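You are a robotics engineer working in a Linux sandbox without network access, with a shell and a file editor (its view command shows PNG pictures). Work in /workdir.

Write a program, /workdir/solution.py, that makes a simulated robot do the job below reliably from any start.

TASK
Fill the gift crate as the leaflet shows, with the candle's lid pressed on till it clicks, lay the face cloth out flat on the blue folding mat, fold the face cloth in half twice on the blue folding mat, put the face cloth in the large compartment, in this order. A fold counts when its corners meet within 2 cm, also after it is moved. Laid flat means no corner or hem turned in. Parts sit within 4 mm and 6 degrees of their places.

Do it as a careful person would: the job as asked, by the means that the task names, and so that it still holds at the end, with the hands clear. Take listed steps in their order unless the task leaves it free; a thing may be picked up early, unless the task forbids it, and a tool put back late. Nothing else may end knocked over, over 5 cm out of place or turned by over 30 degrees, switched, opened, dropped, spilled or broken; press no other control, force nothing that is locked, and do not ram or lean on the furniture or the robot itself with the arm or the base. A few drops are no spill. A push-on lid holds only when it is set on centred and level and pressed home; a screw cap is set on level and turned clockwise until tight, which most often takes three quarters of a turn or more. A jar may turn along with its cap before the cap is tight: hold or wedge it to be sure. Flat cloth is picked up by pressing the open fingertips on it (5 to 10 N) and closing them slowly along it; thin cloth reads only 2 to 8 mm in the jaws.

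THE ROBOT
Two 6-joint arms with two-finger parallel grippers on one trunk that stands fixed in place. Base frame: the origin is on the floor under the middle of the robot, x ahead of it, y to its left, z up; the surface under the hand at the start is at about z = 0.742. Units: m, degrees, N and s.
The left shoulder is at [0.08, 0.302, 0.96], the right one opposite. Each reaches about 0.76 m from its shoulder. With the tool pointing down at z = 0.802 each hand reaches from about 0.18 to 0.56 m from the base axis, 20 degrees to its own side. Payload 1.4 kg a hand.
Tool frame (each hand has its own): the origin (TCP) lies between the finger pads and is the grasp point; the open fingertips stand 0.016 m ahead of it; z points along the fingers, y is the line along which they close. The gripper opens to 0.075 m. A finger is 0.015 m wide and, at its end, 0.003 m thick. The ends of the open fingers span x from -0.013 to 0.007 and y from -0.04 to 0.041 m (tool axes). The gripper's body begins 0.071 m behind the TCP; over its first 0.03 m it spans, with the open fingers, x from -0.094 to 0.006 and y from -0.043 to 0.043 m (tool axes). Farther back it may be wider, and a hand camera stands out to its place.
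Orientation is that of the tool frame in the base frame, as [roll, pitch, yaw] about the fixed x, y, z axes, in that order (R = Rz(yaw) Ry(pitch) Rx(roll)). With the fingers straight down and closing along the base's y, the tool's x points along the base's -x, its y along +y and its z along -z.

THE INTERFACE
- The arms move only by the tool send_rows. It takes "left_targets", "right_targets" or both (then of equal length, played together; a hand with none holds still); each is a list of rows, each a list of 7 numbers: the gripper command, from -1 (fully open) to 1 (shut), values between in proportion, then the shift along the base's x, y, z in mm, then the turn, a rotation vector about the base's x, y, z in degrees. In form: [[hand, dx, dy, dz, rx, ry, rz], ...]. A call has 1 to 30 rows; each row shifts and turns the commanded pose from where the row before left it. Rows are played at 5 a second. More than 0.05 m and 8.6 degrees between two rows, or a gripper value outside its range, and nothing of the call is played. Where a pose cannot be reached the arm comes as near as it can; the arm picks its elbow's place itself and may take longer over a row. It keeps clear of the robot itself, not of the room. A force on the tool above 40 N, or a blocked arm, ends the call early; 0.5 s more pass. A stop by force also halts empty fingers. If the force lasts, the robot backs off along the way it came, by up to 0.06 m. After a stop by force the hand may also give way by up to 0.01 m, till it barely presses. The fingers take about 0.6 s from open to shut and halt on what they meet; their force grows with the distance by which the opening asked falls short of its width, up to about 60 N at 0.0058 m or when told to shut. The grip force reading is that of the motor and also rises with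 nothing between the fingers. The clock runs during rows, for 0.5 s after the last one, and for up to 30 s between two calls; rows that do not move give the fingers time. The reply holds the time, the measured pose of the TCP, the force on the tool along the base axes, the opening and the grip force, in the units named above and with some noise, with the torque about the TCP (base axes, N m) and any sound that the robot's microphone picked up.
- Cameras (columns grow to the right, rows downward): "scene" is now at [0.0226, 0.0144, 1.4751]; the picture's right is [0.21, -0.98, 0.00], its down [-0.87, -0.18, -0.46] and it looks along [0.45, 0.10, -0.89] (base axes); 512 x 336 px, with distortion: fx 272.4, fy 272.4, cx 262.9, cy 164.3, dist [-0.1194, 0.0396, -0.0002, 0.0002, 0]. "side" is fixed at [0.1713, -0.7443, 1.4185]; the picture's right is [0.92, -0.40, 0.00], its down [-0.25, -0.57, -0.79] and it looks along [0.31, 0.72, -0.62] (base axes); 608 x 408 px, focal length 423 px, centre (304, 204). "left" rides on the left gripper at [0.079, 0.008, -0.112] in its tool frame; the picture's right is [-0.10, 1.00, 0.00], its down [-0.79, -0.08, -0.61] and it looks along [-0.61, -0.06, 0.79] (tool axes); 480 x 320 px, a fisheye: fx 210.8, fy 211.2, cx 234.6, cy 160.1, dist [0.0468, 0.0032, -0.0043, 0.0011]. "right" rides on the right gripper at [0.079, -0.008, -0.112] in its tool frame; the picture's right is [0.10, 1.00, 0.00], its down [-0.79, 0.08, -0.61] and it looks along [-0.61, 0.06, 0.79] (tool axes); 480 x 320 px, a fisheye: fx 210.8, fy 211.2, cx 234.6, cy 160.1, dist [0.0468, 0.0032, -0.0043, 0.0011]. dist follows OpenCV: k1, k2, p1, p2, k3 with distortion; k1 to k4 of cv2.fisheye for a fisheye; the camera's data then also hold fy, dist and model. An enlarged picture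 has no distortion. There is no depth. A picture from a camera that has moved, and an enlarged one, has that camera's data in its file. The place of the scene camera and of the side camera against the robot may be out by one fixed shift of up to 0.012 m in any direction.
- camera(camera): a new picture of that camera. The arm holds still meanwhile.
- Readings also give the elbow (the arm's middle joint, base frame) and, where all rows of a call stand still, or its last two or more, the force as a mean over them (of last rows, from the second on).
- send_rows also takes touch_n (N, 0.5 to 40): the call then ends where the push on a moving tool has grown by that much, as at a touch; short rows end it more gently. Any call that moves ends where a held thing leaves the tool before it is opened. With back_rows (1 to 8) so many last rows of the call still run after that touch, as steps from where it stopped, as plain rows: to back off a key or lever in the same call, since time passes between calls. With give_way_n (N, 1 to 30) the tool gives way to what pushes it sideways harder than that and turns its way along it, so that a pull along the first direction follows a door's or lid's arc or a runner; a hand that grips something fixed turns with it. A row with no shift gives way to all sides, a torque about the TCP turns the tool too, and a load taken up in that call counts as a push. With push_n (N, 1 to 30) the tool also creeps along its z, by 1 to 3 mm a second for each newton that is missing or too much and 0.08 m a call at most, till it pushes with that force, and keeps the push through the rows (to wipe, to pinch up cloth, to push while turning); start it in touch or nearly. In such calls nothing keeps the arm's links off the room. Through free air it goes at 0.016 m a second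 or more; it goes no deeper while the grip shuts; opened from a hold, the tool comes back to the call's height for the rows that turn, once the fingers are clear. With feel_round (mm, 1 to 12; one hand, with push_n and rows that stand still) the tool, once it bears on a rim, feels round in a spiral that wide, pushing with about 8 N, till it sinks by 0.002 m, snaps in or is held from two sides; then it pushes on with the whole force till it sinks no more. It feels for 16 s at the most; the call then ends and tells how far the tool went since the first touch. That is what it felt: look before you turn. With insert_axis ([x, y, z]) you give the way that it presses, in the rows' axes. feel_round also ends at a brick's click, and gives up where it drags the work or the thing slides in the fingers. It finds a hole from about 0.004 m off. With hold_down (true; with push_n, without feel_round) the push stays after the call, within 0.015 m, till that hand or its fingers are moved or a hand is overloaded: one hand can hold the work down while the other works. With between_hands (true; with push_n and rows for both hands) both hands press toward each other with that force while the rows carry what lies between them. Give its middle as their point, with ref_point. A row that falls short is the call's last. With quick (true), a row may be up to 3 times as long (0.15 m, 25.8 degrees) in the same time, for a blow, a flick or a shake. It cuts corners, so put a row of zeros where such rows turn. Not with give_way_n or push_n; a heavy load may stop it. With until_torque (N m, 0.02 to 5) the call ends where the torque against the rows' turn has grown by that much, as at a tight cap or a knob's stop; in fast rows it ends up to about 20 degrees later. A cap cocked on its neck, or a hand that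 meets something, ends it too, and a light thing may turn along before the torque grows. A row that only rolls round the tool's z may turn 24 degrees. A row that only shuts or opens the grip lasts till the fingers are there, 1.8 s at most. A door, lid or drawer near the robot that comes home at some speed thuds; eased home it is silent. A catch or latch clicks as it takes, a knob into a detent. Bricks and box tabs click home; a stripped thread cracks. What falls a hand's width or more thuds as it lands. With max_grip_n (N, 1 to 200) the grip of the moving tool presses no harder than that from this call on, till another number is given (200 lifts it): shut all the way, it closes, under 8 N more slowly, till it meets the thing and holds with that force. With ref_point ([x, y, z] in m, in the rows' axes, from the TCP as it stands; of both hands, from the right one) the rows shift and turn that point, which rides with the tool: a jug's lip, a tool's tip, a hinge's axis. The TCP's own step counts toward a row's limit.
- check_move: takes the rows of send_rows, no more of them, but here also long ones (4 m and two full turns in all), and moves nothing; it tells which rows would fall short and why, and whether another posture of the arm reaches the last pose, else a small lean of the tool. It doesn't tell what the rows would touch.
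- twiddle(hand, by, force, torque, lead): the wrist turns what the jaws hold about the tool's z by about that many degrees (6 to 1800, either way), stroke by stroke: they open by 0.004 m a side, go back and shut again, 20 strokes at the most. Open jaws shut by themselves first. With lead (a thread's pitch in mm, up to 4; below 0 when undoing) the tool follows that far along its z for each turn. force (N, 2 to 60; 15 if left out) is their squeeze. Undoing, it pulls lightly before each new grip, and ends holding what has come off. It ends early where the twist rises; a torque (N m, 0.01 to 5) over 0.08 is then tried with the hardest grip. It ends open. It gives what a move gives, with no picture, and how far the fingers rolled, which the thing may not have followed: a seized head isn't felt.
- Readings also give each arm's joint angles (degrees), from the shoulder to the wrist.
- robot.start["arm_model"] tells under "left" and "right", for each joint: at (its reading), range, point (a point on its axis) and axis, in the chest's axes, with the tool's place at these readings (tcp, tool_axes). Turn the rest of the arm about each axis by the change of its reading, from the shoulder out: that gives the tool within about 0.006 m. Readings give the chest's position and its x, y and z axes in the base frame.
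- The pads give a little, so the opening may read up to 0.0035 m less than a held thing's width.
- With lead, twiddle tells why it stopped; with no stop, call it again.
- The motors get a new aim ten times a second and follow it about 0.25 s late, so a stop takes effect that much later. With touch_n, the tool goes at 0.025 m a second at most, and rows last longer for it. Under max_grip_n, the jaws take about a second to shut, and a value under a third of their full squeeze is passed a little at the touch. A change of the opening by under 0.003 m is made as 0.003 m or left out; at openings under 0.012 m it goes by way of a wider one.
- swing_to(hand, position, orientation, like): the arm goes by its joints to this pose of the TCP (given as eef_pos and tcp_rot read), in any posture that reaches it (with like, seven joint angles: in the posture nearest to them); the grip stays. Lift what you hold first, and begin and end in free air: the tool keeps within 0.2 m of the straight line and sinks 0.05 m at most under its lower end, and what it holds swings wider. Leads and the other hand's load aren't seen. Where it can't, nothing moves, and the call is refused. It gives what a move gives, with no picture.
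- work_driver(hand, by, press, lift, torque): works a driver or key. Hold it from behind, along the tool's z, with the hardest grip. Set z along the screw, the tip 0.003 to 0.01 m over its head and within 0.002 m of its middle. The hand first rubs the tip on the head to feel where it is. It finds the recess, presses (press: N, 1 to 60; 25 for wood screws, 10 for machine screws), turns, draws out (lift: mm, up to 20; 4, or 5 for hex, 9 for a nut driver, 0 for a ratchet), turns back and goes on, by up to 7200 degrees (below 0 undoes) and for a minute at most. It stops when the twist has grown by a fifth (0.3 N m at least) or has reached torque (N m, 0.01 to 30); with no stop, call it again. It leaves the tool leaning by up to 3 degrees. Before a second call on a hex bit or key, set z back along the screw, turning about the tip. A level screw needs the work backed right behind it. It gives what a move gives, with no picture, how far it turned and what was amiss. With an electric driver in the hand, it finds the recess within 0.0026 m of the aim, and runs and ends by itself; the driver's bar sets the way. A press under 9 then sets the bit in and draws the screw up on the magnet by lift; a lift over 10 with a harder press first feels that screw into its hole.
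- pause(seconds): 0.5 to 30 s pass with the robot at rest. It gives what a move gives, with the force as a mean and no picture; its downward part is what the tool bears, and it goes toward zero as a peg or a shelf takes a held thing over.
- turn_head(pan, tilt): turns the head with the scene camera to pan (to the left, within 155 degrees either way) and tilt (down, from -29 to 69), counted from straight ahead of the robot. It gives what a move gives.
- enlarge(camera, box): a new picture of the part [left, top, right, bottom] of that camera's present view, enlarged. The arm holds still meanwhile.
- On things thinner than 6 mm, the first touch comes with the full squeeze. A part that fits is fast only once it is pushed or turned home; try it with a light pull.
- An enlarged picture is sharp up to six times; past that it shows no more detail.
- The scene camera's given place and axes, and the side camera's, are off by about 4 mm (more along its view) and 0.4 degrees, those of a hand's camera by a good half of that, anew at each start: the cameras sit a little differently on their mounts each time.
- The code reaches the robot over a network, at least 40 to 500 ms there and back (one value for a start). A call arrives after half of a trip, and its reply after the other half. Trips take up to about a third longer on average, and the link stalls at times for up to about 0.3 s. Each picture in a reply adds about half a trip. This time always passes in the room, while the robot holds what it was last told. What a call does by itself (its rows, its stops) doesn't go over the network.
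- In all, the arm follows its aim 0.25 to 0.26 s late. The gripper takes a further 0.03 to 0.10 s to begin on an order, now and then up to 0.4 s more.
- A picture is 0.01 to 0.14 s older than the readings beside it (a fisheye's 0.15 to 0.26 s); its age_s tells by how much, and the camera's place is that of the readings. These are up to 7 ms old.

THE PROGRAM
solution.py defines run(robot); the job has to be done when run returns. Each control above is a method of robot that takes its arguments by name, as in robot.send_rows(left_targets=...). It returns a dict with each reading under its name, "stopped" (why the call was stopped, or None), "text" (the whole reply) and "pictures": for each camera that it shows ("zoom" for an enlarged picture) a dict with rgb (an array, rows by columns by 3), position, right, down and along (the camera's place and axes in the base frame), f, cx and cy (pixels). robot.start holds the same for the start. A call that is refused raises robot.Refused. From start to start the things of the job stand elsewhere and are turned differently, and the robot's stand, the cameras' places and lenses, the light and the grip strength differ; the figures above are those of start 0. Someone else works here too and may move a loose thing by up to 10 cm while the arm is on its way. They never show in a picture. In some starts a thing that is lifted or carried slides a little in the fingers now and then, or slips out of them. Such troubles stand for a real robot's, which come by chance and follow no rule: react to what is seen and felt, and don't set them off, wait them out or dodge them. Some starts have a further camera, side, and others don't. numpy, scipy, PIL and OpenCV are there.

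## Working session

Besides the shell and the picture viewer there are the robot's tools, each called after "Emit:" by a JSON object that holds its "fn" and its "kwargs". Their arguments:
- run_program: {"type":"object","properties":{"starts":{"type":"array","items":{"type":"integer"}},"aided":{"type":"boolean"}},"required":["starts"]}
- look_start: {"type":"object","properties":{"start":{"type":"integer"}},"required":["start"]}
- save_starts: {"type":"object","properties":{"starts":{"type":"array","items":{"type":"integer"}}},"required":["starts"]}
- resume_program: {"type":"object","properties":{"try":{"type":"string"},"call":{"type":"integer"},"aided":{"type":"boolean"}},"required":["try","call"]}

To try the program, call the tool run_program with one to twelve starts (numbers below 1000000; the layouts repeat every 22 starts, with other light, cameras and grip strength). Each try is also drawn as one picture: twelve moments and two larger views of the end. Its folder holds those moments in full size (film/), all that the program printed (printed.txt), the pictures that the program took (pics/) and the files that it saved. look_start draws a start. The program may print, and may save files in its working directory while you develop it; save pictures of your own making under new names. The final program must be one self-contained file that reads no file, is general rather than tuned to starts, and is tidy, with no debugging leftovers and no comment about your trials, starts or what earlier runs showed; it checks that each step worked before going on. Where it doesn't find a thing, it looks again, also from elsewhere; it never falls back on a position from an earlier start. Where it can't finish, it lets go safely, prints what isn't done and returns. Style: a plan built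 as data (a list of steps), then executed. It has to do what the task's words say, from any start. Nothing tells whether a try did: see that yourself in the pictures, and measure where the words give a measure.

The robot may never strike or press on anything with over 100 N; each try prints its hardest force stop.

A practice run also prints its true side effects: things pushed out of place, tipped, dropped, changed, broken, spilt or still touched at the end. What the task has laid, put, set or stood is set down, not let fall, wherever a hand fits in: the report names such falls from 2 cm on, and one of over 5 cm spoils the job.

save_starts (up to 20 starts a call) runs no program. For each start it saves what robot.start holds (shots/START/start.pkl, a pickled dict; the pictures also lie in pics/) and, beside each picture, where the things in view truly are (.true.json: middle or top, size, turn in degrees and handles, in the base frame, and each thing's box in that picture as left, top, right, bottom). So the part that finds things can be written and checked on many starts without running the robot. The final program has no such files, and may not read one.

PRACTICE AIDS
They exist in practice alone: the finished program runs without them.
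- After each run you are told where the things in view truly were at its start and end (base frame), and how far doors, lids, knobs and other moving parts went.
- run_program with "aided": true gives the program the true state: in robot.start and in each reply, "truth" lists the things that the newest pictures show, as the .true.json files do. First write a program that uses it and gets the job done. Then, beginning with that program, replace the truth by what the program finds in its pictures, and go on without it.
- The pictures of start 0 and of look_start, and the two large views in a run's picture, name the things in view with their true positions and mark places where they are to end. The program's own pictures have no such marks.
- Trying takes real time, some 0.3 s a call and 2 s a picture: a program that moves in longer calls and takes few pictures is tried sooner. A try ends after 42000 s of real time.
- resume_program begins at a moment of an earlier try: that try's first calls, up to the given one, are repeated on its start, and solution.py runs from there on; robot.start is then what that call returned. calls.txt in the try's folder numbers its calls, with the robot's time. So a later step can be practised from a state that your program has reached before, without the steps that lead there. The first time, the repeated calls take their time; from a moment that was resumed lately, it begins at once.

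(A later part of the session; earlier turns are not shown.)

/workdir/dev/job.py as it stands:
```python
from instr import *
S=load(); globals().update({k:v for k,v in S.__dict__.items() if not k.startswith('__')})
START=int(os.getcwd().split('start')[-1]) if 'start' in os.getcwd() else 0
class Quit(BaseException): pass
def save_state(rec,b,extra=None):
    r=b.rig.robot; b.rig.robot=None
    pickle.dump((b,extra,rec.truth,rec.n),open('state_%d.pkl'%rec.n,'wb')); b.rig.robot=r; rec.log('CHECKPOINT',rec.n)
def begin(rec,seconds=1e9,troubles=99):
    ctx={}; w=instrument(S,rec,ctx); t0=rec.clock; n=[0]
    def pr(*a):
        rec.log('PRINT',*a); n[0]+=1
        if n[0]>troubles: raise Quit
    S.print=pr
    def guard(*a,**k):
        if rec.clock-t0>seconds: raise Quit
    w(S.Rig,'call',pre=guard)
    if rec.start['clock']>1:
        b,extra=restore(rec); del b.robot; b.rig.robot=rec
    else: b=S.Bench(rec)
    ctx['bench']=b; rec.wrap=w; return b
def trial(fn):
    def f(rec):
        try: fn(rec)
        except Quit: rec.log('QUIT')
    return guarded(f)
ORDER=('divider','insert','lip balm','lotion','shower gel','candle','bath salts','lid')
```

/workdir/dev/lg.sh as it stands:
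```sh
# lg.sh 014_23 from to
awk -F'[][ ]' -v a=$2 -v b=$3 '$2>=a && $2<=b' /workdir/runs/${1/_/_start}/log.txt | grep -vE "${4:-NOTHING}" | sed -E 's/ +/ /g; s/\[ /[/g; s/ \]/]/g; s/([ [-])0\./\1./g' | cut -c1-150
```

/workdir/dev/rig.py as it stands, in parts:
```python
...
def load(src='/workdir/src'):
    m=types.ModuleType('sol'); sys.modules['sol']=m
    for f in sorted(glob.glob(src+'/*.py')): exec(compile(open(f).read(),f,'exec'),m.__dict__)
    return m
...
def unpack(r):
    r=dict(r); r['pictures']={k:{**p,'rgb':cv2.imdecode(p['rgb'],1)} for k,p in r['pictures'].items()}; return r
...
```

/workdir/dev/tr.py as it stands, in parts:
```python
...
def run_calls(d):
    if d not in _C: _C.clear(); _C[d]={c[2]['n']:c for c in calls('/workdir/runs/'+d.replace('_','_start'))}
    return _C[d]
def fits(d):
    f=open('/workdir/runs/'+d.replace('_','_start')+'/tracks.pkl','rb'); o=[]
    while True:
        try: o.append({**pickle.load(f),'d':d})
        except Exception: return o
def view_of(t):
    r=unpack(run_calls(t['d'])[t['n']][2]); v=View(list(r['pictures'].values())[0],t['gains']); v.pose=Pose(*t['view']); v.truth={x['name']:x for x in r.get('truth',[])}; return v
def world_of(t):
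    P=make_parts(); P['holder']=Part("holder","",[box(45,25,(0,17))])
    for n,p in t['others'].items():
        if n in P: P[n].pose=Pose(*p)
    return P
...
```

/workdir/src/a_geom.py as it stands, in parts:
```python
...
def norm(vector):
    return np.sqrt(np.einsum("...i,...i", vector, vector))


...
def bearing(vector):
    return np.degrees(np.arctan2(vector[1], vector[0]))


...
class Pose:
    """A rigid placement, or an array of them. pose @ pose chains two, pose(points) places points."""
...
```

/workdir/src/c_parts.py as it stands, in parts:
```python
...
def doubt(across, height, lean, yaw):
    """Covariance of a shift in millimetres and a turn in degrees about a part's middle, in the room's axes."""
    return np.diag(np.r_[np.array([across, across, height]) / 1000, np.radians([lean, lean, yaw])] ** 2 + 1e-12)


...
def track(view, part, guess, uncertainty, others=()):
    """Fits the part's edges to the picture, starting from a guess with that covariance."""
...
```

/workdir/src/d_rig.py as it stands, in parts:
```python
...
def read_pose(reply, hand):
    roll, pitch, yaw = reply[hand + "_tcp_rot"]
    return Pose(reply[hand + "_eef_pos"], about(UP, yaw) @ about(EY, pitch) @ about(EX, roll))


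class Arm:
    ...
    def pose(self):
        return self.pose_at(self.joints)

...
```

```bash
cd /workdir && bash dev/lg.sh 014_32 154 190 | cut -c1-150; echo ...; bash dev/lg.sh 014_32 236 256 | cut -c1-150; grep -n "candle" runs/014_start32/log.txt | head -5 | cut -c1-150; python dev/tr.py 2 1.2 014_32:244,254
```

```text
[154 203s] track lip balm q .83 moved [-.5 .5 .6] .4° err [.2 .6 .4] lean .1/0
[154 203s] HOME lip balm [-.8 .9 .3] {'centre': [.584, -.32, .792], 'yaw': 107.0, 'tilt': 0, 'foot_top_z': [.758, .826]}
[154 203s] CHECKPOINT 154
[154 203s] PACK lotion
[154 203s] PICK lotion left hd -0 tilt 25 -> hd -50 tilt 25 tip [.8 . 46.] w .028 final False
[155 207s] travel l [.592 .299 .853] m 17.8 lag [-.04 -.43 1.22 -1.36 .56 .53] o .0441
[159 210s] track lotion q .73 moved [-.8 4.1 .4] .4° err [-.4 3.5 .4] lean .4/0
[160 212s] guide l z .8008 off [-1.9 1.8 -.3] [.1 .4 -.2] F [-4. -. -.] o .0441
[161 213s] guide l z .8008 off [-1. 1.1 -.7] [-.1 .5 -.] F [-5. 1. 1.] o .0441
[162 214s] grip {'left': (0.0, .0266, 38.1)}
[162 214s] SET_DOWN
[163 218s] travel l [.36 -.004 .822] m 39.5 lag [.13 -.23 .52 -.76 -.09 -.18] o .0266
[164 218s] track lotion q .73 moved [.3 -.2 -.2] 2.3° err [-1. -.4 1.6] lean 2.0/1
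[164 218s] track lotion q .73 moved [-.6 .9 -1.1] 6.0° err [-1.9 .7 .7] lean 5.6/1
[165 220s] guide l z .8008 off [-.9 .3 2.3] [.3 .1 -.1] F [-2. 1. 12.] o .0266
[165 220s] LET_GO
[166 222s] grip {'left': (0.0426, .0426, .0)}
[167 223s] guide l z .8499 off [3.3 -1.7 .9] [-.6 -.6 .2] F [. -. -2.] o .0426
[167 223s] PICK lotion right hd 40 tilt 45 -> hd 0 tilt 45 tip [4.6 . 70.5] w .018600000000000002 final True
[168 228s] travel r [.359 -.009 .856] m 46.5 lag [-.21 -.62 .53 -.48 . .27] o .0329
[169 228s] track lotion q .70 moved [-. 4.2 2.5] .4° err [-.9 1.6 3.8] lean .6/0
[170 230s] guide r z .8287 off [1.1 -.9 .1] [-.3 .1 -.3] F [-. . 2.] o .0329
[171 232s] grip {'right': (0.0, .0175, 35.2)}
[171 232s] SEAT
[172 236s] travel r [.597 -.281 .874] m 16.5 lag [.05 -1.17 1.55 -1.61 -.36 -.36] o .0175
[176 239s] track lotion q .80 moved [.3 .9 .2] 1.3° err [.2 .7 .3] lean 18.6/19
[176 239s] track lotion q .79 moved [.2 .9 .2] 1.4° err [.1 .7 .3] lean 18.4/19
[176 239s] track insert q .90 moved [.4 -.1 -.4] .2° err [-.3 .7 -.3] yaw .2 lean .5/0
[177 241s] guide r z .8609 off [-.1 -2. .1] [.1 .1 .] F [-. -. .] o .0175
[178 241s] track lotion q .78 moved [-. -. -.] .1° err [.9 -.1 .1] lean 18.4/19
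[178 241s] track lotion q .80 moved [-.1 -.1 .] .2° err [.8 -.1 .1] lean 18.3/19
[178 241s] track insert q .69 moved [.3 -.1 .5] .1° err [-. .6 .2] yaw .2 lean .4/0
[179 244s] guide r z .8475 off [2.6 .7 2.5] [.1 -.4 .1] F [2. -. 2.] o .0175
[180 245s] guide r z .8400 off [4.3 1.1 3.6] [.1 -.7 .1] F [-2. -. 2.] o .0175
[181 245s] track lotion q .66 moved [-3. .1 -.3] 2.3° err [3.2 1.4 -1.] lean 2.2/12
[181 245s] track lotion q .72 moved [-8.4 -.8 1.2] 14.5° err [-2.2 .5 .6] lean 14.2/12
[181 245s] GONE_IN True [-2.1 3.1 1.9]
[181 245s] LET_GO
[182 246s] grip {'right': (0.0335, .0334, .1)}
[183 247s] guide r z .8648 off [3.7 2.1 3.5] [-.1 -.9 .] F [. . -1.] o .0334
[183 247s] INSPECT
[185 250s] track crate q .89 moved [.1 -.2 -.] .0° err [. .3 -.8] yaw .1 lean .0/0
[186 250s] track insert q .80 moved [-5.2 -.6 -2.1] .6° err [.9 -.2 -1.9] yaw -.1 lean .2/0
[187 250s] track lotion q .42 moved [-4.9 -4. .1] .7° err [5.3 -2.6 2.1] lean 2.5/0
[187 250s] PRINT lotion: the lotion is not seen in its place
[187 250s] FREE_HANDS
[188 252s] FIND crate
[189 252s] track crate q .89 moved [.3 -.2 -.5] .0° err [.3 .1 -1.3] yaw .1 lean .0/0
[189 252s] FIND lotion
[190 252s] track lotion q .81 moved [-13.2 .4 .] .0° err [-3. 1.8 2.1] lean 2.2/0
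[190 252s] PICK lotion right hd 20 tilt 44 -> hd 0 tilt 45 tip [4.6 . 70.5] w .018600000000000002 final True
...
[237 314s] track crate q .87 moved [.2 .1 -.] .0° err [.8 .1 -1.3] yaw .1 lean .0/0
[238 314s] track insert q .79 moved [-.5 -1.4 .1] .1° err [-.2 1.5 .4] yaw -.1 lean .4/0
[239 314s] track shower gel q .87 moved [-1.5 .4 .3] 3.5° err [-2.7 1.4 .8] lean 4.7/0
[239 314s] HOME shower gel [-3. -5.1 .7] {'centre': [.583, -.253, .799], 'yaw': -104.0, 'tilt': 0, 'foot_top_z': [.758, .84]}
[239 314s] CHECKPOINT 239
[239 314s] PACK candle
[239 314s] PICK candle right hd 40 tilt 50 -> hd -11 tilt 50 tip [5.5 . 28.] w .038 final True
[240 321s] travel r [.534 .183 .809] m 8.0 lag [-.12 -.38 1.31 -1.26 .37 .54] o .0545
[244 324s] track candle q .43 moved [-.1 2. -2.9] .3° err [.6 1.9 -3.4] lean .3/0
[244 324s] PRINT candle: the candle is no longer where it was
[244 324s] FREE_HANDS
[246 326s] FIND crate
[248 332s] track crate q .88 moved [.1 -.1 -.1] .0° err [.9 . -1.4] yaw .1 lean .0/0
[248 332s] FIND candle
[249 332s] track candle q .88 moved [.8 .4 -.7] .0° err [1.5 .3 -1.1] lean .0/0
[249 332s] PICK candle right hd 40 tilt 50 -> hd -11 tilt 50 tip [5.5 . 28.] w .038 final True
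[250 339s] travel r [.535 .184 .808] m 7.6 lag [-.35 -1.49 3.19 -1.94 .03 .27] o .0545
[254 342s] track candle q .44 moved [-1.2 1.5 -2.3] .3° err [.3 1.8 -3.5] lean .3/0
[254 342s] PRINT candle: the candle is no longer where it was
[254 342s] QUIT
[254 342s] END wall 1139 cpu 22
13:[23 22s]    spot candle False q 0.87 err [ 0.7 -0.2 -0.4] lean 0.0/0
14:[23 22s]    spot candle False q 0.87 err [ 0.8 -0.1 -0.4] lean 0.0/0
149:[131 171s]    spot candle False q 0.87 err [ 0.7 -0.1 -0.4] lean 0.0/0
150:[131 171s]    spot candle False q 0.86 err [ 0.8 -0.1 -0.4] lean 0.0/0
300:[239 314s] PACK candle
2
```

View /workdir/view/a.png

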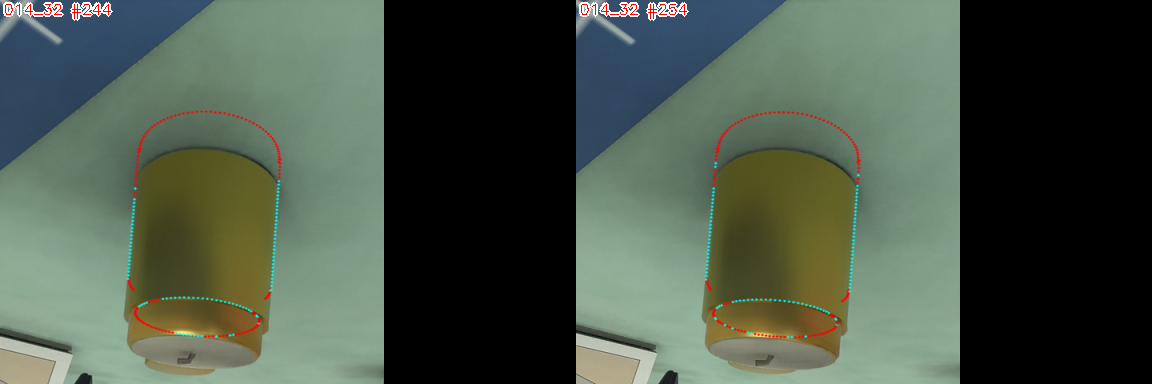

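```bash
cd /workdir && cat > dev/appr.py <<'E'
from tr import *
for s in (22,23,24,25,27,32):
    d='014_%d'%s
    for t in fits(d):
        if t['cam']!='scene' and abs(t['unc'][0,0]-16e-6)<1e-8:
            v=view_of(t); P=world_of(t); part=P[t['part']]; g=Pose(*t['guess'])
            w=track(v,part,g,doubt(6,6,.5,0 if part.round else 2),P.values())
            base=np.array([.06,.3*SIDE[t['cam']],0]); r=g.p-base
            print(d,t['n'],t['cam'][0],t['part'][:7].ljust(7),'r %.2f b %4.0f'%(norm(r[:2]),bearing(r)),'pitch %.0f'%(np.degrees(np.arccos(-v.pose.R[2,2]))),'q %.2f'%t['q'],((np.array(t['pose'][0])-g.p)*1000).round(1),'wide q %.2f'%w.quality,((w.pose.p-g.p)*1000).round(1))
    st=sorted(glob.glob('/workdir/runs/014_start%d/state*'%s))
    b=pickle.load(open(st[0],'rb'))[0]
    for h,a in b.arms.items(): print(h,np.degrees(a.errors[:6]).round(2),a.errors[6:9].round(3),(a.errors[9:15]*1000).round(1),np.degrees(a.errors[15:]).round(2))
E
cd dev && python appr.py
```

```text
014_22 25 r divider r 0.42 b  -16 pitch 38 q 0.84 [ 1.1 -3.2  0.1] wide q 0.85 [ 1.2 -3.3  0.2]
014_22 47 r insert  r 0.50 b    7 pitch 53 q 0.26 [-5.1 -2.  -0.6] wide q 0.32 [-13.7  -3.3   4.9]
014_22 58 r insert  r 0.49 b    1 pitch 48 q 0.94 [-0.4 -2.2  0. ] wide q 0.94 [-0.4 -2.2  0. ]
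014_22 78 l lip bal r 0.47 b   15 pitch 58 q 0.85 [0.9 3.8 1.7] wide q 0.85 [0.9 3.8 1.7]
014_22 87 r lip bal r 0.43 b   46 pitch 57 q 0.86 [2.4 1.6 0.5] wide q 0.86 [2.3 1.5 0.7]
014_22 139 r lotion  r 0.69 b   40 pitch 87 q 0.50 [6.1 2.7 0.5] wide q 0.70 [6.  2.5 5.7]
014_22 149 r lotion  r 0.69 b   40 pitch 92 q 0.50 [3.5 0.8 1.1] wide q 0.76 [3.8 0.8 5.7]
014_22 173 l shower  r 0.46 b   21 pitch 53 q 0.82 [-0.3  4.4  2. ] wide q 0.83 [-0.4  4.4  2.2]
014_22 182 r shower  r 0.43 b   46 pitch 63 q 0.72 [ 3.   2.9 -0.4] wide q 0.76 [ 3.   2.8 -0.2]
014_22 215 l candle  r 0.45 b    6 pitch 53 q 0.85 [0.8 3.1 0.5] wide q 0.85 [0.8 3.1 0.5]
014_22 230 r candle  r 0.43 b   46 pitch 53 q 0.74 [2.9 3.4 0.1] wide q 0.72 [3.  3.4 0.1]
left [ 0.12 -0.16 -0.05 -3.46  1.36 -0.7 ] [ 0.009 -0.001  0.028] [-27.5   1.3  -2.7  -0.4   1.3  -0.8] [-0.11  0.11  0.09]
right [ 0.45 -0.1   0.71  4.8   0.32 -1.32] [-0.005 -0.002  0.031] [14.9  1.3 -5.   1.8  2.3 -1. ] [0.04 0.19 0.11]
014_23 32 r divider r 0.53 b  -30 pitch 48 q 0.90 [-2.6 -2.1  2.6] wide q 0.85 [-4.3 -1.6  9.5]
014_23 59 r insert  r 0.70 b  -15 pitch 82 q 0.90 [-0.7 -4.1  3. ] wide q 0.91 [-0.7 -4.1  3. ]
014_23 71 r insert  r 0.42 b   43 pitch 51 q 0.91 [-0.7 -0.1  0.8] wide q 0.90 [-0.6  0.2  0.8]
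014_23 91 l lip bal r 0.53 b   -3 pitch 58 q 0.86 [-1.3  4.2 -0.1] wide q 0.86 [-1.2  4.2 -0.3]
014_23 100 r lip bal r 0.42 b   44 pitch 77 q 0.79 [2.5 4.9 2.1] wide q 0.79 [2.5 4.8 2.1]
014_23 125 r lotion  r 0.74 b   42 pitch 107 q 0.59 [ 0.7 -1.4  1. ] wide q 0.62 [ 0.5 -1.2  1. ]
014_23 159 l shower  r 0.62 b  -10 pitch 77 q 0.75 [-1.2  4.2  0.2] wide q 0.74 [-1.2  4.2  0.2]
014_23 169 r shower  r 0.43 b   44 pitch 83 q 0.75 [1.4 4.5 3.5] wide q 0.75 [1.4 4.5 3.6]
014_23 189 r candle  r 0.67 b   22 pitch 87 q 0.85 [ 1.3 -1.6  2. ] wide q 0.86 [ 1.4 -1.6  2.1]
014_23 250 r candle  r 0.55 b  -17 pitch 74 q 0.45 [-10.7   3.9   1.2] wide q 0.85 [-10.5   4.   11.3]
left [ 0.2   0.26  0.11 -1.63  1.72  0.13] [0.008 0.002 0.082] [-9.6 -5.   0.7 -0.3  0.9 -4.3] [0.05 0.04 0.04]
right [-0.13  0.18 -0.11  0.12  0.14  0.4 ] [0.007 0.002 0.052] [-0.7 -2.1 -0.9 -0.1 -0.5 -6.4] [0.08 0.16 0.12]
014_24 25 r divider r 0.40 b  -17 pitch 38 q 0.90 [-1.7 -3.9 -2.2] wide q 0.91 [-1.5 -3.8 -3.2]
014_24 114 r divider r 0.43 b   44 pitch 47 q 0.80 [-5.  -8.6  0.3] wide q 0.80 [-6.2 -9.9  1.4]
014_24 178 r divider r 0.49 b   10 pitch 38 q 0.83 [ 0.6  1.5 -0.9] wide q 0.89 [ 0.8 -3.7 -4.3]
014_24 198 r insert  r 0.70 b    6 pitch 73 q 0.90 [ 2.1 -4.   1. ] wide q 0.90 [ 2.2 -4.1  1. ]
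014_24 212 r insert  r 0.70 b    3 pitch 81 q 0.93 [ 0.2 -3.9  2. ] wide q 0.93 [ 0.2 -3.9  2. ]
014_24 222 r insert  r 0.70 b   -1 pitch 78 q 0.91 [-0.6 -3.7  1.4] wide q 0.91 [-0.6 -3.7  1.4]
014_24 231 r insert  r 0.69 b   -3 pitch 73 q 0.93 [ 0.6 -3.6  0.8] wide q 0.93 [ 0.6 -3.6  0.8]
left [ 0.2   0.1   0.17  2.92  0.92 -0.23] [0.006 0.    0.048] [ 9.6  4.7 -2.8 -1.   0.2 -5.9] [-0.09  0.21  0.18]
right [-0.38  0.14 -0.08 -2.13 -1.04  1.63] [-0.    -0.001  0.025] [-13.2   4.1  -0.6   1.6   2.3  -3. ] [-0.09  0.1   0.06]
014_25 25 r divider r 0.30 b   -6 pitch 38 q 0.76 [-1.2 -3.4  1.3] wide q 0.77 [-1.8 -3.5  6.9]
014_25 75 r insert  r 0.58 b    7 pitch 63 q 0.93 [ 0.6 -3.1 -0.3] wide q 0.92 [ 0.6 -3.1 -0.4]
014_25 87 r insert  r 0.46 b   47 pitch 48 q 0.90 [-0.4  0.4  0.4] wide q 0.90 [-0.3  0.5  0.4]
014_25 129 r lip bal r 0.70 b   31 pitch 92 q 0.59 [ 4.  -0.8 -0.8] wide q 0.71 [ 1.8 -2.1  2.1]
014_25 151 l lotion  r 0.60 b  -10 pitch 73 q 0.70 [-0.4  3.1  0.7] wide q 0.72 [-0.3  3.1  0.5]
014_25 164 r lotion  r 0.46 b   48 pitch 78 q 0.69 [1.4 0.3 0.8] wide q 0.70 [1.4 0.2 0.8]
014_25 181 l shower  r 0.53 b   29 pitch 58 q 0.78 [0.5 3.6 2.7] wide q 0.80 [0.8 3.6 2.4]
014_25 190 r shower  r 0.46 b   47 pitch 78 q 0.79 [ 0.5  0.3 -0.5] wide q 0.78 [ 0.6  0.3 -0.5]
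014_25 207 l candle  r 0.43 b   10 pitch 53 q 0.85 [0.3 3.1 0.1] wide q 0.85 [0.2 3.1 0.1]
014_25 220 r candle  r 0.46 b   47 pitch 63 q 0.79 [1.1 2.6 0.1] wide q 0.81 [1.2 2.6 0.1]
014_25 239 l bath sa r 0.47 b   33 pitch 53 q 0.91 [-1.   2.8  2.3] wide q 0.92 [-1.   2.8  2.5]
014_25 248 r bath sa r 0.47 b   47 pitch 73 q 0.75 [ 0.7  0.2 -0.8] wide q 0.75 [ 0.7  0.2 -0.8]
left [-0.35  0.05 -0.16 -1.86  0.55 -1.14] [ 0.007 -0.     0.054] [-14.2   1.5  -2.9  -1.2   2.4  -5.5] [ 0.11 -0.06 -0.02]
right [ 0.57 -0.18  0.55  0.61  0.54 -2.71] [ 0.    -0.     0.036] [ 3.7  5.  -2.5 -1.2  1.9 -0.1] [-0.18  0.05  0.04]
014_27 25 r divider r 0.44 b  -35 pitch 38 q 0.73 [-1.5 -2.1  1.2] wide q 0.71 [-1.6 -2.2  1.2]
014_27 45 r insert  r 0.60 b  -18 pitch 77 q 0.93 [-1.4 -3.3  1.4] wide q 0.93 [-1.4 -3.3  1.4]
014_27 59 r insert  r 0.43 b   43 pitch 47 q 0.92 [-1.2 -1.1  0.9] wide q 0.91 [-1.2 -0.9  0.9]
014_27 91 r insert  r 0.43 b   43 pitch 47 q 0.93 [-0.3  2.1  3. ] wide q 0.92 [-0.1  2.2  3.1]
014_27 112 r lip bal r 0.63 b   43 pitch 78 q 0.72 [0.3 0.7 3.5] wide q 0.72 [0.3 0.7 3.5]
014_27 132 l lotion  r 0.46 b   -6 pitch 58 q 0.77 [-0.4  4.1  0. ] wide q 0.74 [-0.5  4.1  0.3]
left [ 1.21 -0.04  0.31  1.    3.08 -0.86] [-0.002 -0.003  0.03 ] [-5.6  2.4 -1.5 -1.   0.7  1. ] [0.28 0.12 0.11]
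right [-0.14 -0.39 -0.04  1.15  0.56 -0.95] [0.006 0.001 0.053] [-11.9   5.9  -5.1  -0.5   2.   -5.4] [0.01 0.09 0.07]
014_32 25 r divider r 0.45 b  -27 pitch 38 q 0.91 [-2.1 -4.8  0.9] wide q 0.91 [-2.3 -4.7  4.5]
014_32 56 r insert  r 0.69 b   -3 pitch 77 q 0.94 [-0.5 -5.   0.6] wide q 0.94 [-0.5 -5.   0.6]
014_32 69 r insert  r 0.73 b    4 pitch 60 q 0.93 [-4.1 -2.6  1.4] wide q 0.93 [-4.1 -2.5  1.4]
014_32 79 r insert  r 0.70 b    9 pitch 73 q 0.88 [-1.3 -2.5  2. ] wide q 0.88 [-1.3 -2.5  2. ]
014_32 91 r insert  r 0.70 b    9 pitch 73 q 0.88 [-1.4 -2.4  1.4] wide q 0.88 [-1.4 -2.4  1.4]
014_32 103 r insert  r 0.42 b   44 pitch 52 q 0.91 [0.8 1.1 2.5] wide q 0.92 [0.8 1.1 2.5]
014_32 136 r lip bal r 0.69 b   25 pitch 98 q 0.72 [ 0.3 -0.7  2.3] wide q 0.72 [ 0.3 -0.6  2.3]
014_32 159 l lotion  r 0.54 b   -0 pitch 62 q 0.73 [-0.8  4.4  0.4] wide q 0.73 [-0.8  4.4  0.4]
014_32 169 r lotion  r 0.42 b   44 pitch 82 q 0.70 [-0.2  4.4  2.5] wide q 0.71 [-0.2  4.3  2.6]
014_32 195 r lotion  r 0.51 b    2 pitch 82 q 0.64 [ 3.1 -4.4 -3.2] wide q 0.82 [ 0.8 -6.5 -2. ]
014_32 217 r shower  r 0.73 b   32 pitch 108 q 0.78 [-1.8 -1.   3.7] wide q 0.78 [-1.9 -0.9  3.7]
014_32 244 r candle  r 0.68 b   46 pitch 88 q 0.43 [-0.1  2.1 -2.9] wide q 0.86 [-0.5  1.8  6.8]
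014_32 254 r candle  r 0.68 b   46 pitch 88 q 0.44 [-1.3  1.6 -2.3] wide q 0.81 [-1.5  1.3  7.4]
left [ 0.15  0.1  -0.08 -0.35  0.67  2.01] [ 0.004 -0.001  0.035] [-10.    9.8  -2.1  -0.9   1.4   2.1] [ 0.08 -0.04 -0.03]
right [ 0.03  0.2   0.13 -0.71 -0.55 -1.4 ] [ 0.003 -0.001  0.026] [-9.3  6.6 -0.9 -1.8  2.8 -1.8] [-0.12  0.12  0.11]
```

```bash
cd /workdir && for s in 22 23 25 27 32 41; do echo "== $s"; grep -A7 " SEAT" runs/014_start$s/log.txt | grep -E "track (crate|insert)|travel" | sed -E 's/ +/ /g; s/\[ /[/g; s/ \]/]/g; s/([ [-])0\./\1./g; s/moved.*err//; s/lean.*//' | cut -c1-100 | head -9; done; bash dev/lg.sh 014_41 24 48 | cut -c1-130
```

```text
== 22
[28 39s] travel r [.44 -.265 .856] m 38.5 lag [.22 -.35 .13 -.39 -.24 -.11] o .0053
[29 39s] track crate q .91  [-.6 -2.3 -1.7] yaw .1 
[61 79s] travel r [.474 -.219 .839] m 32.7 lag [.17 .15 .1 -.22 .47 .6] o .0304
[62 79s] track insert q .92  [.3 -1. -.9] yaw -.2 
[62 79s] track insert q .92  [.3 -1. -.9] yaw -.2 
[62 79s] track crate q .77  [.7 -1.2 -1.3] yaw -.1 
[64 81s] track insert q .94  [.3 .8 -1.8] yaw -.4 
[64 81s] track insert q .94  [.3 .8 -1.8] yaw -.4 
[90 120s] travel r [.491 -.218 .855] m 22.8 lag [-.27 -.08 1.26 -1.35 -.47 .27] o .0168
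== 23
[35 40s] travel r [.546 -.344 .855] m 15.3 lag [.01 -.41 .13 .14 .37 .35] o .0053
[36 40s] track crate q .84  [.8 -3.5 -.5] yaw -.0 
[74 100s] travel r [.579 -.376 .84] m 10.8 lag [.15 -.67 .66 -.94 .31 .47] o .0306
[75 100s] track insert q .94  [1.1 2.7 -.1] yaw -.3 
[75 100s] track insert q .94  [1.1 2.7 -.1] yaw -.3 
[75 100s] track crate q .78  [.2 1.2 -.3] yaw .3 
[77 102s] track insert q .95  [.1 .3 -.7] yaw .1 
[77 102s] track insert q .95  [.1 .3 -.7] yaw .1 
[103 144s] travel r [.593 -.372 .851] m 14.6 lag [-.04 -.51 .87 -.72 .04 -.37] o .0169
== 25
[28 36s] travel r [.496 -.213 .857] m 25.6 lag [-.19 .32 -.56 .58 -.25 -.76] o .0053
[29 36s] track crate q .92  [-1.1 -1.5 -1.5] yaw .1 
[90 112s] travel r [.53 -.167 .838] m 14.6 lag [.06 .27 .22 -.46 .17 -.31] o .0305
[91 112s] track insert q .94  [.2 2.5 -1.2] yaw -.2 
[91 112s] track insert q .94  [.2 2.5 -1.2] yaw -.2 
[91 112s] track crate q .75  [.6 .8 -.4] yaw .3 
[93 114s] track insert q .94  [1.1 .2 -.5] yaw .4 
[93 114s] track insert q .94  [1.1 .2 -.5] yaw .4 
[133 163s] travel r [.542 -.166 .851] m 38.4 lag [.01 .32 -.24 -.56 -.08 .45] o .0169
== 27
[28 42s] travel r [.432 -.337 .855] m 33.6 lag [.05 -.19 -.22 -.32 .43 .59] o .0052
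[29 42s] track crate q .80  [1.1 -2.2 -.2] yaw -.0 
[62 98s] travel r [.467 -.37 .84] m 30.9 lag [-.23 .46 -.39 -. .46 .22] o .0307
[63 98s] track insert q .94  [1. 1.7 .2] yaw .7 
[63 98s] track insert q .94  [1. 1.7 .1] yaw .7 
[63 98s] track crate q .75  [-.1 .6 .7] yaw .3 
[65 100s] track insert q .92  [1.9 .4 .2] yaw .2 
[65 100s] track insert q .92  [1.9 .4 .2] yaw .2 
[94 146s] travel r [.456 -.37 .84] m 33.0 lag [.11 -.15 .01 .21 .35 -.12] o .0307
== 32
[28 36s] travel r [.54 -.283 .853] m 13.9 lag [-.27 .06 .1 .31 .25 .33] o .0053
[29 36s] track crate q .85  [-.3 -3.6 -1.] yaw .1 
[106 149s] travel r [.575 -.315 .839] m 11.0 lag [.04 -.5 .97 -1.06 -.4 -.72] o .0306
[110 152s] track insert q .94  [.8 2.7 -1.3] yaw .1 
[110 152s] track insert q .94  [.8 2.7 -1.3] yaw .1 
[110 152s] track crate q .81  [1.2 1.2 -1.4] yaw .1 
[114 156s] track insert q .91  [1.2 -.3 -.7] yaw .2 
[114 156s] track insert q .91  [1.2 -.3 -.7] yaw .2 
[140 189s] travel r [.588 -.312 .845] m 34.6 lag [-.21 .38 -.24 -.37 -.34 -.62] o .0169
== 41
[28 38s] travel r [.539 -.293 .857] m 16.2 lag [-.12 -.08 .24 .2 .44 .48] o .0052
[29 38s] track crate q .86  [.5 -3.2 -.1] yaw -.2 
[108 146s] travel r [.54 -.288 .855] m 16.2 lag [.04 -.24 .61 -.6 .57 .7] o .0052
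[109 146s] track crate q .84  [2.4 -.1 .5] yaw .6 
[190 248s] travel r [.54 -.266 .855] m 15.5 lag [-.11 .09 .37 .05 .33 .53] o .0052
[191 248s] track crate q .86  [.8 .7 -.5] yaw .3 
[274 356s] travel r [.542 -.27 .854] m 15.3 lag [.16 .41 -.2 .39 .65 .72] o .0052
[275 356s] track crate q .82  [.4 .3 -.5] yaw -.3 
[24 31s] travel r [.414 -.474 .827] m 28.2 lag [-.1 -.22 .7 -.66 .55 .57] o .0281
[25 31s] track divider q .86 moved [. -2.5 .6] .2° err [.5 -1.9 .2] yaw .3 lean .2/0
[26 33s] guide r z .7936 off [.8 .6 2.2] [-.3 -.3 .2] F [-. 1. 1.] o .0281
[27 34s] grip {'right': (0.0, .0052, 44.1)}
[27 34s] SEAT
[28 38s] travel r [.539 -.293 .857] m 16.2 lag [-.12 -.08 .24 .2 .44 .48] o .0052
[29 38s] track divider q .61 moved [.6 -1.4 -.6] .2° err [. -3.1 -1.6] yaw .0 lean 5.2/5
[29 38s] track divider q .63 moved [.7 -2.3 -4.5] .1° err [.2 -4. -5.4] yaw -.1 lean 5.0/5
[29 38s] track crate q .86 moved [-.1 -3.1 1.] .4° err [.5 -3.2 -.1] yaw -.2 lean .3/0
[30 40s] guide r z .8456 off [1.3 1.2 -.8] [.1 -.2 -.] F [-1. . .] o .0052
[31 40s] track divider q .58 moved [.2 . -.2] .2° err [1.3 -1. -1.2] yaw -.2 lean 5.1/5
[31 40s] track divider q .61 moved [.3 -.6 -3.2] .4° err [1.4 -1.6 -4.1] yaw -.3 lean 4.8/5
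[31 40s] track crate q .87 moved [.8 2. -.1] .2° err [1.3 -1.2 -.2] yaw -.0 lean .4/0
[32 43s] guide r z .8259 off [-1. -2.4 1.] [-.8 -.1 -.2] F [-. 1. 4.] o .0052
[33 45s] guide r z .7939 off [-2.6 1.7 11.2] [.9 .1 -.] F [-3. . 16.] o .0052
[34 45s] track divider q .51 moved [.5 .8 .2] 1.6° err [1. 2.9 -11.1] yaw .6 lean .9/12
[34 45s] track divider q .64 moved [.3 -3.2 4.5] 10.3° err [.8 -1. -6.8] yaw .0 lean 9.7/12
[35 45s] track divider q .85 moved [.5 .2 4.8] 3.2° err [1.3 -.9 -2.] yaw -.5 lean 12.9/12
[35 45s] track divider q .83 moved [.1 .5 5.4] 3.1° err [.9 -.5 -1.4] yaw -.4 lean 12.8/12
[35 45s] GONE_IN False [-5.4 .7 18.9]
[36 47s] guide r z .8423 off [-1. -.6 .6] [-.2 -. -.] F [-5. 2. -1.] o .0052
[37 47s] track divider q .64 moved [-. 1.8 .2] 2.5° err [1.3 1.8 .5] yaw -.0 lean 3.0/2
[37 47s] track divider q .69 moved [.1 1.5 -2.4] 4.6° err [1.5 1.5 -2.] yaw -.1 lean 5.2/2
[38 49s] guide r z .8457 off [. . 1.1] [. . -.2] F [-1. -. .] o .0052
[39 49s] track divider q .61 moved [.1 .9 -.1] .5° err [1.4 2.4 .1] yaw -.1 lean 5.4/5
[39 49s] track divider q .58 moved [.1 .8 -1.] 1.6° err [1.4 2.2 -.8] yaw -.1 lean 6.8/5
[39 49s] track crate q .80 moved [-1.4 -.2 .2] .1° err [-.1 -1.4 -.] yaw .0 lean .4/0
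[40 51s] guide r z .8460 off [-.2 -.1 1.1] [-.2 -.1 .2] F [-3. 1. -.] o .0052
[41 51s] track divider q .49 moved [.2 1.1 -.] .2° err [1.1 4.3 .3] yaw .3 lean 5.5/5
[41 51s] track divider q .53 moved [.3 .8 .8] 2.3° err [1.2 4. 1.1] yaw .3 lean 7.8/5
[41 51s] track crate q .81 moved [.1 .4 .1] .1° err [-. -1. .1] yaw -.0 lean .4/0
[42 54s] guide r z .8260 off [1.6 -.4 2.2] [-.3 -.1 -.1] F [-5. 2. 4.] o .0052
[43 55s] guide r z .7940 off [-.3 5.1 12.9] [2.2 -.4 .1] F [-5. . 14.] o .0052
[44 55s] track divider q .63 moved [.1 -2.3 -.2] 1.0° err [1.8 7.8 -10.] yaw -.3 lean 1.2/13
[44 55s] track divider q .55 moved [. 6.5 .2] 4.0° err [1.7 16.6 -9.6] yaw -.2 lean 2.0/13
[45 55s] track divider q .76 moved [.2 -2.2 6.1] 12.0° err [2. 5.6 -3.9] yaw .6 lean 10.8/13
[45 55s] track divider q .81 moved [.1 -2. 6.4] 12.9° err [1.8 5.8 -3.6] yaw .0 lean 11.7/13
[45 55s] GONE_IN False [-2.2 -.6 16.7]
[46 58s] guide r z .8440 off [.7 -1.1 .2] [-.6 -.2 .1] F [-6. 1. .] o .0052
[47 58s] track divider q .72 moved [.3 -2.4 -.5] 1.5° err [1.4 3.1 -2.] yaw .6 lean 2.2/4
[47 58s] track divider q .70 moved [.4 -1.4 -4.1] .7° err [1.5 4.1 -5.6] yaw .6 lean 1.0/4
[48 60s] guide r z .8478 off [.6 -.2 .4] [.1 . .1] F [-. -. -1.] o .0052
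```

```bash
cd /workdir
bash dev/lg.sh 014_23 192 213 | cut -c1-125; echo; bash dev/lg.sh 014_25 219 237 | cut -c1-125; cd dev; python - <<'E'
from tr import *
C=run_calls('014_24')
for n in (234,237,238):
    P=read_pose(C[n][2],'right'); c,r,_=HAND_BALLS['right']; p=P(c); k=np.argsort(p[:,0]-r)[:2]
    print(n,P.p,P.R[:,2],p[k],r[k],P([0,0,-.2]),C[n][2]['right_joint angles'])
a=Arm('right',unpack(C[0][2])); print(a.chain.wrist,np.abs(a.chain.links),np.array(C[0][2]['arm_model']['right']['range']))
E
```

```text
[192 266s] grip {'right': (0.0, .037, 32.6)}
[192 266s] SEAT
[193 271s] travel r [.586 -.449 .835] m 26.5 lag [.06 . .68 -1.14 -.28 -.44] o .037
[195 272s] track candle q .75 moved [4. .1 2.3] .9° err [1.1 2. 1.4] lean 17.4/18
[195 272s] track candle q .88 moved [4.7 . 1.5] 1.7° err [1.8 1.9 .6] lean 19.9/18
[195 272s] track insert q .78 moved [-1. .8 1.6] .7° err [-. 1.8 .9] yaw .5 lean .3/0
[196 274s] guide r z .8225 off [.6 1.1 -.2] [-. .2 .] F [4. -1. -1.] o .037
[200 277s] track candle q .84 moved [-.5 . .1] .2° err [1. .6 -.6] lean 18.3/16
[200 277s] track candle q .83 moved [-.5 . .1] .2° err [1. .7 -.5] lean 18.3/16
[200 277s] track insert q .63 moved [-.9 -.7 -.4] .1° err [-.9 1. .5] yaw .4 lean .3/0
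[201 279s] guide r z .8220 off [1. 1. .3] [-.1 -. .1] F [3. -1. -1.] o .037
[202 279s] track candle q .79 moved [-.1 .1 .] .1° err [-.2 . -.6] lean 18.2/16
[202 279s] track candle q .76 moved [-.4 .1 .8] 2.6° err [-.6 . .1] lean 15.6/16
[202 279s] track insert q .68 moved [-.5 -.8 -.2] .0° err [-1.5 .2 .3] yaw .4 lean .3/0
[203 280s] guide r z .8218 off [.6 .7 .4] [-.1 . -.] F [4. -1. -1.] o .037
[204 280s] track candle q .82 moved [. -. -.] .0° err [-.1 -1.3 -.1] lean 18.2/16
[204 280s] track candle q .82 moved [. -. -.] .0° err [-.1 -1.3 -.1] lean 18.2/16
[204 280s] track insert q .69 moved [-.1 -1.1 .] .1° err [-1.6 -.9 .3] yaw .3 lean .3/0
[205 283s] guide r z .8034 off [-.6 .7 2.] [-.2 .2 -.] F [1. 1. .] o .0367
[206 284s] guide r z .7959 off [3.1 .4 5.] [-.4 -1. .1] F [-1. . 4.] o .0369
[207 284s] track candle q .65 moved [.6 1.2 1.7] .7° err [.5 .9 1.8] lean 1.6/3
[207 284s] track candle q .88 moved [-1.9 .3 -11.2] 4.3° err [-2. -.1 -11.1] lean 3.5/3
[207 284s] GONE_IN True [-.9 2.1 -6.7]
[207 284s] LET_GO
[208 286s] grip {'right': (0.0529, .0528, .1)}
[209 287s] guide r z .8101 off [1.2 -.1 .9] [-.2 -.4 -.] F [-1. . -1.] o .0528
[209 287s] INSPECT
[211 290s] track crate q .82 moved [-. -. .] .0° err [.5 -.6 -.8] yaw .4 lean .0/0
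[212 290s] track insert q .71 moved [2.8 2.6 .4] .8° err [-.8 .8 .8] yaw -.5 lean 1.0/0
[213 290s] track candle q .46 moved [2. 1.1 1.] 1.8° err [-. . -10.1] lean 2.7/3
[213 290s] PRINT candle: the candle is not seen in its place
[213 290s] FREE_HANDS

[220 293s] track candle q .79 moved [1. 2.8 .1] .5° err [1.1 1.9 1.5] lean .1/0
[221 295s] guide r z .7820 off [-1.6 -.5 -.] [-.1 -.2 -.1] F [. -1. 1.] o .0547
[222 296s] grip {'right': (0.0, .0367, 39.3)}
[222 296s] SEAT
[223 300s] travel r [.54 -.242 .832] m 13.5 lag [-.17 -.47 .17 -.35 .24 .08] o .0367
[224 300s] track candle q .81 moved [.1 -.4 -.3] .5° err [-.2 1.2 -.4] lean 18.8/18
[224 300s] track candle q .81 moved [.1 -.4 -.3] .5° err [-.2 1.2 -.4] lean 18.9/18
[224 300s] track insert q .83 moved [-1.5 1.2 -.3] .8° err [-1.6 1.8 -1.] yaw .6 lean .8/0
[225 302s] guide r z .8192 off [.5 .3 -.8] [. -.2 -.1] F [5. . -1.] o .0367
[226 302s] track candle q .78 moved [-.1 -. .2] .4° err [.7 -1. -.4] lean 18.3/18
[226 302s] track candle q .77 moved [-.1 . .2] .2° err [.7 -1. -.4] lean 18.4/18
[226 302s] track insert q .89 moved [.8 -2. .4] .3° err [-.9 -.2 -.6] yaw .3 lean .8/0
[227 304s] guide r z .8194 off [-.9 .5 -.5] [.1 .4 .2] F [-5. -1. -1.] o .0367
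[228 304s] track candle q .81 moved [. . .] .1° err [.2 -.7 -.8] lean 19.3/19
[228 304s] track candle q .81 moved [-. . .] .1° err [.2 -.7 -.8] lean 19.3/19
[228 304s] track insert q .87 moved [-.3 -.1 .] .1° err [-1.1 -.3 -.6] yaw .2 lean .7/0
[229 307s] guide r z .8014 off [-2. -1.7 3.4] [-.2 .2 -.] F [-. -. .] o .0367
[230 308s] guide r z .7939 off [-.8 -1.4 2.4] [-.2 .1 .] F [-3. . 7.] o .0367
[231 308s] track candle q .80 moved [-1.3 .2 .3] 4.4° err [-.7 -.4 -.9] lean 5.1/6
[231 308s] track candle q .76 moved [-1. .2 .2] 4.6° err [-.4 -.4 -1.1] lean 5.4/6
[231 308s] GONE_IN True [.9 -1.8 1.4]
[231 308s] LET_GO
[232 310s] grip {'right': (0.0427, .0427, .0)}
[233 311s] guide r z .8211 off [.7 .9 -1.7] [-. -.5 .1] F [. -1. -1.] o .0427
[233 311s] INSPECT
[235 314s] track crate q .79 moved [. . -.] .0° err [. .7 -.7] yaw -.0 lean .0/0
[236 314s] track insert q .80 moved [-.8 .9 1.7] .7° err [-.9 1.6 1.1] yaw -.5 lean .8/0
[237 314s] track candle q .92 moved [1.5 .9 .8] 1.3° err [.8 -.4 -.2] lean 6.3/6
[237 314s] HOME candle [.6 .9 .8] {'centre': [.534, -.25, .782], 'yaw': -145.0, 'tilt': 6, 'foot_top_z': [.758, .807]}
[237 314s] CHECKPOINT 237
[237 314s] PACK bath salts
[237 314s] PICK bath salts left hd 30 tilt 15 -> hd -40 tilt 15 tip [-1.1 . 47.] w .034 final False
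234 [ 0.295  -0.0215  0.826 ] [ 0.573  -0.0286 -0.819 ] [[ 0.1547 -0.0082  0.8787]
 [ 0.1551 -0.0221  0.8796]] [0.018 0.018] [ 0.1804 -0.0158  0.9898] [58.4, 19.9, 0.0, 120.5, 21.0, 120.2, 50.4]
237 [ 0.2984 -0.019   0.8808] [ 0.5841 -0.0256 -0.8113] [[ 0.1574 -0.0056  0.9317]
 [ 0.1578 -0.0196  0.9325]] [0.018 0.018] [ 0.1816 -0.0139  1.0431] [58.4, 14.0, 0.0, 114.4, 32.3, 120.8, 50.3]
238 [ 0.2937 -0.036   0.8041] [ 0.425   0.2725 -0.8632] [[ 0.1662 -0.0796  0.8712]
 [ 0.1715 -0.0925  0.8697]] [0.018 0.018] [ 0.2087 -0.0905  0.9767] [49.2, 15.9, 0.0, 133.4, 1.5, 98.3, 26.4]
[-0.044   0.     -0.1663] [0.264  0.2523 0.0741] [[-148.  173.]
 [ -88.  118.]
 [   0.    0.]
 [   2.  175.]
 [ -88.   88.]
 [   2.  178.]
 [-118.  118.]]
```

```bash
cd /workdir && bash dev/lg.sh 014_26 73 84 | cut -c1-125; echo; bash dev/lg.sh 014_38 67 78 | cut -c1-125; echo;  bash dev/lg.sh 014_43 92 102 | cut -c1-125; python dev/tr.py 3 .9 014_41:29,31,34,35,37,41
```

```text
[73 89s] guide r z .8403 off [13.4 8.5 -8.1] [3.2 -4. .6] F [-5. -3. 2.] o .0053
[74 89s] track divider q .63 moved [-.5 4.7 .] 6.1° err [1.7 -7.3 3.3] yaw .3 lean 9.2/3
[74 89s] track divider q .59 moved [-.4 3. 1.2] 9.9° err [1.9 -9. 4.5] yaw .4 lean 13.2/3
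[74 89s] PRINT divider: the divider has shifted too far in the jaws
[74 89s] FREE_HANDS
[76 92s] SET_DOWN
[77 95s] travel r [.386 .024 .811] m 21.6 lag [-.31 -.35 1.16 -1.5 1.06 -1.01] o .0053
[81 99s] track divider q .84 moved [-3. 1.6 .] 3.4° err [2. -1.1 7.1] yaw -.2 lean 4.0/7
[81 99s] track divider q .83 moved [-3.3 1.9 1.7] 4.4° err [1.6 -.8 8.8] yaw -.3 lean 5.0/7
[82 101s] guide r z .7915 off [-5.9 .9 14.1] [-1.4 2.1 .7] F [-6. 2. 30.] o .0053
[82 101s] LET_GO
[83 102s] grip {'right': (0.0213, .0211, .0)}
[84 103s] guide r z .8274 off [2.1 .6 2.] [.3 -.6 .1] F [. -. -2.] o .0213
[84 103s] FIND crate

[67 109s] guide r z .8207 off [10.2 -4.7 2.6] [-2.6 -4.9 -.9] F [-4. 1. 6.] o .0051
[68 109s] track divider q .72 moved [-.9 -4.1 -1.7] 2.8° err [-1.8 -3.4 12.4] yaw .5 lean 7.6/4
[68 109s] track divider q .49 moved [-.5 8. -5.2] 3.2° err [-1.5 8.7 8.9] yaw .6 lean 7.8/4
[68 109s] PRINT divider: the divider has shifted too far in the jaws
[68 109s] FREE_HANDS
[70 113s] SET_DOWN
[72 121s] travel r [.383 -.099 .794] m 17.0 lag [.08 .33 .86 -2.48 .58 -.23] o .0051
[76 126s] track divider q .77 moved [-.3 1.2 -.6] 1.1° err [-3.5 9.5 17.7] yaw .4 lean 1.2/4
[76 126s] track divider q .77 moved [-. -.4 -2.1] 3.5° err [-3.2 8. 16.2] yaw .3 lean 3.0/4
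[77 128s] guide r z .7748 off [-2.7 -1.8 20.1] [-1.8 1.9 .7] F [-1. -1. 29.] o .0051
[77 128s] LET_GO
[78 130s] grip {'right': (0.0211, .0213, .0)}

[92 138s] guide r z .8238 off [2.5 1. 1.7] [-. -.5 .] F [-5. 2. 2.] o .0051
[93 138s] track divider q .62 moved [-.5 -.8 -.8] 1.1° err [-1. 3.9 7.2] yaw -.1 lean 1.6/1
[93 138s] track divider q .51 moved [-.4 2.6 -2.3] 2.8° err [-.9 7.2 5.6] yaw -.1 lean 3.4/1
[93 138s] PRINT divider: the divider did not go in
[93 138s] FREE_HANDS
[95 142s] SET_DOWN
[97 151s] travel r [.388 -.022 .795] m 16.9 lag [-.08 .16 -.05 -.31 .59 -.57] o .0051
[98 151s] track divider q .57 moved [.1 . -.1] .3° err [.2 -2.6 14.5] yaw -.1 lean .2/2
[98 151s] track divider q .84 moved [-3.1 8.9 -2.7] 1.5° err [-3. 6.4 11.9] yaw -.2 lean 1.5/2
[99 153s] guide r z .7780 off [-2. 4.8 10.] [1.1 1. .5] F [-2. 1. 21.] o .0051
[99 153s] LET_GO
[100 155s] grip {'right': (0.0211, .0213, .3)}
[101 156s] guide r z .8271 off [2. -.2 -1.] [.3 -.3 -.1] F [. -. -1.] o .0211
[101 156s] FIND crate
6
```

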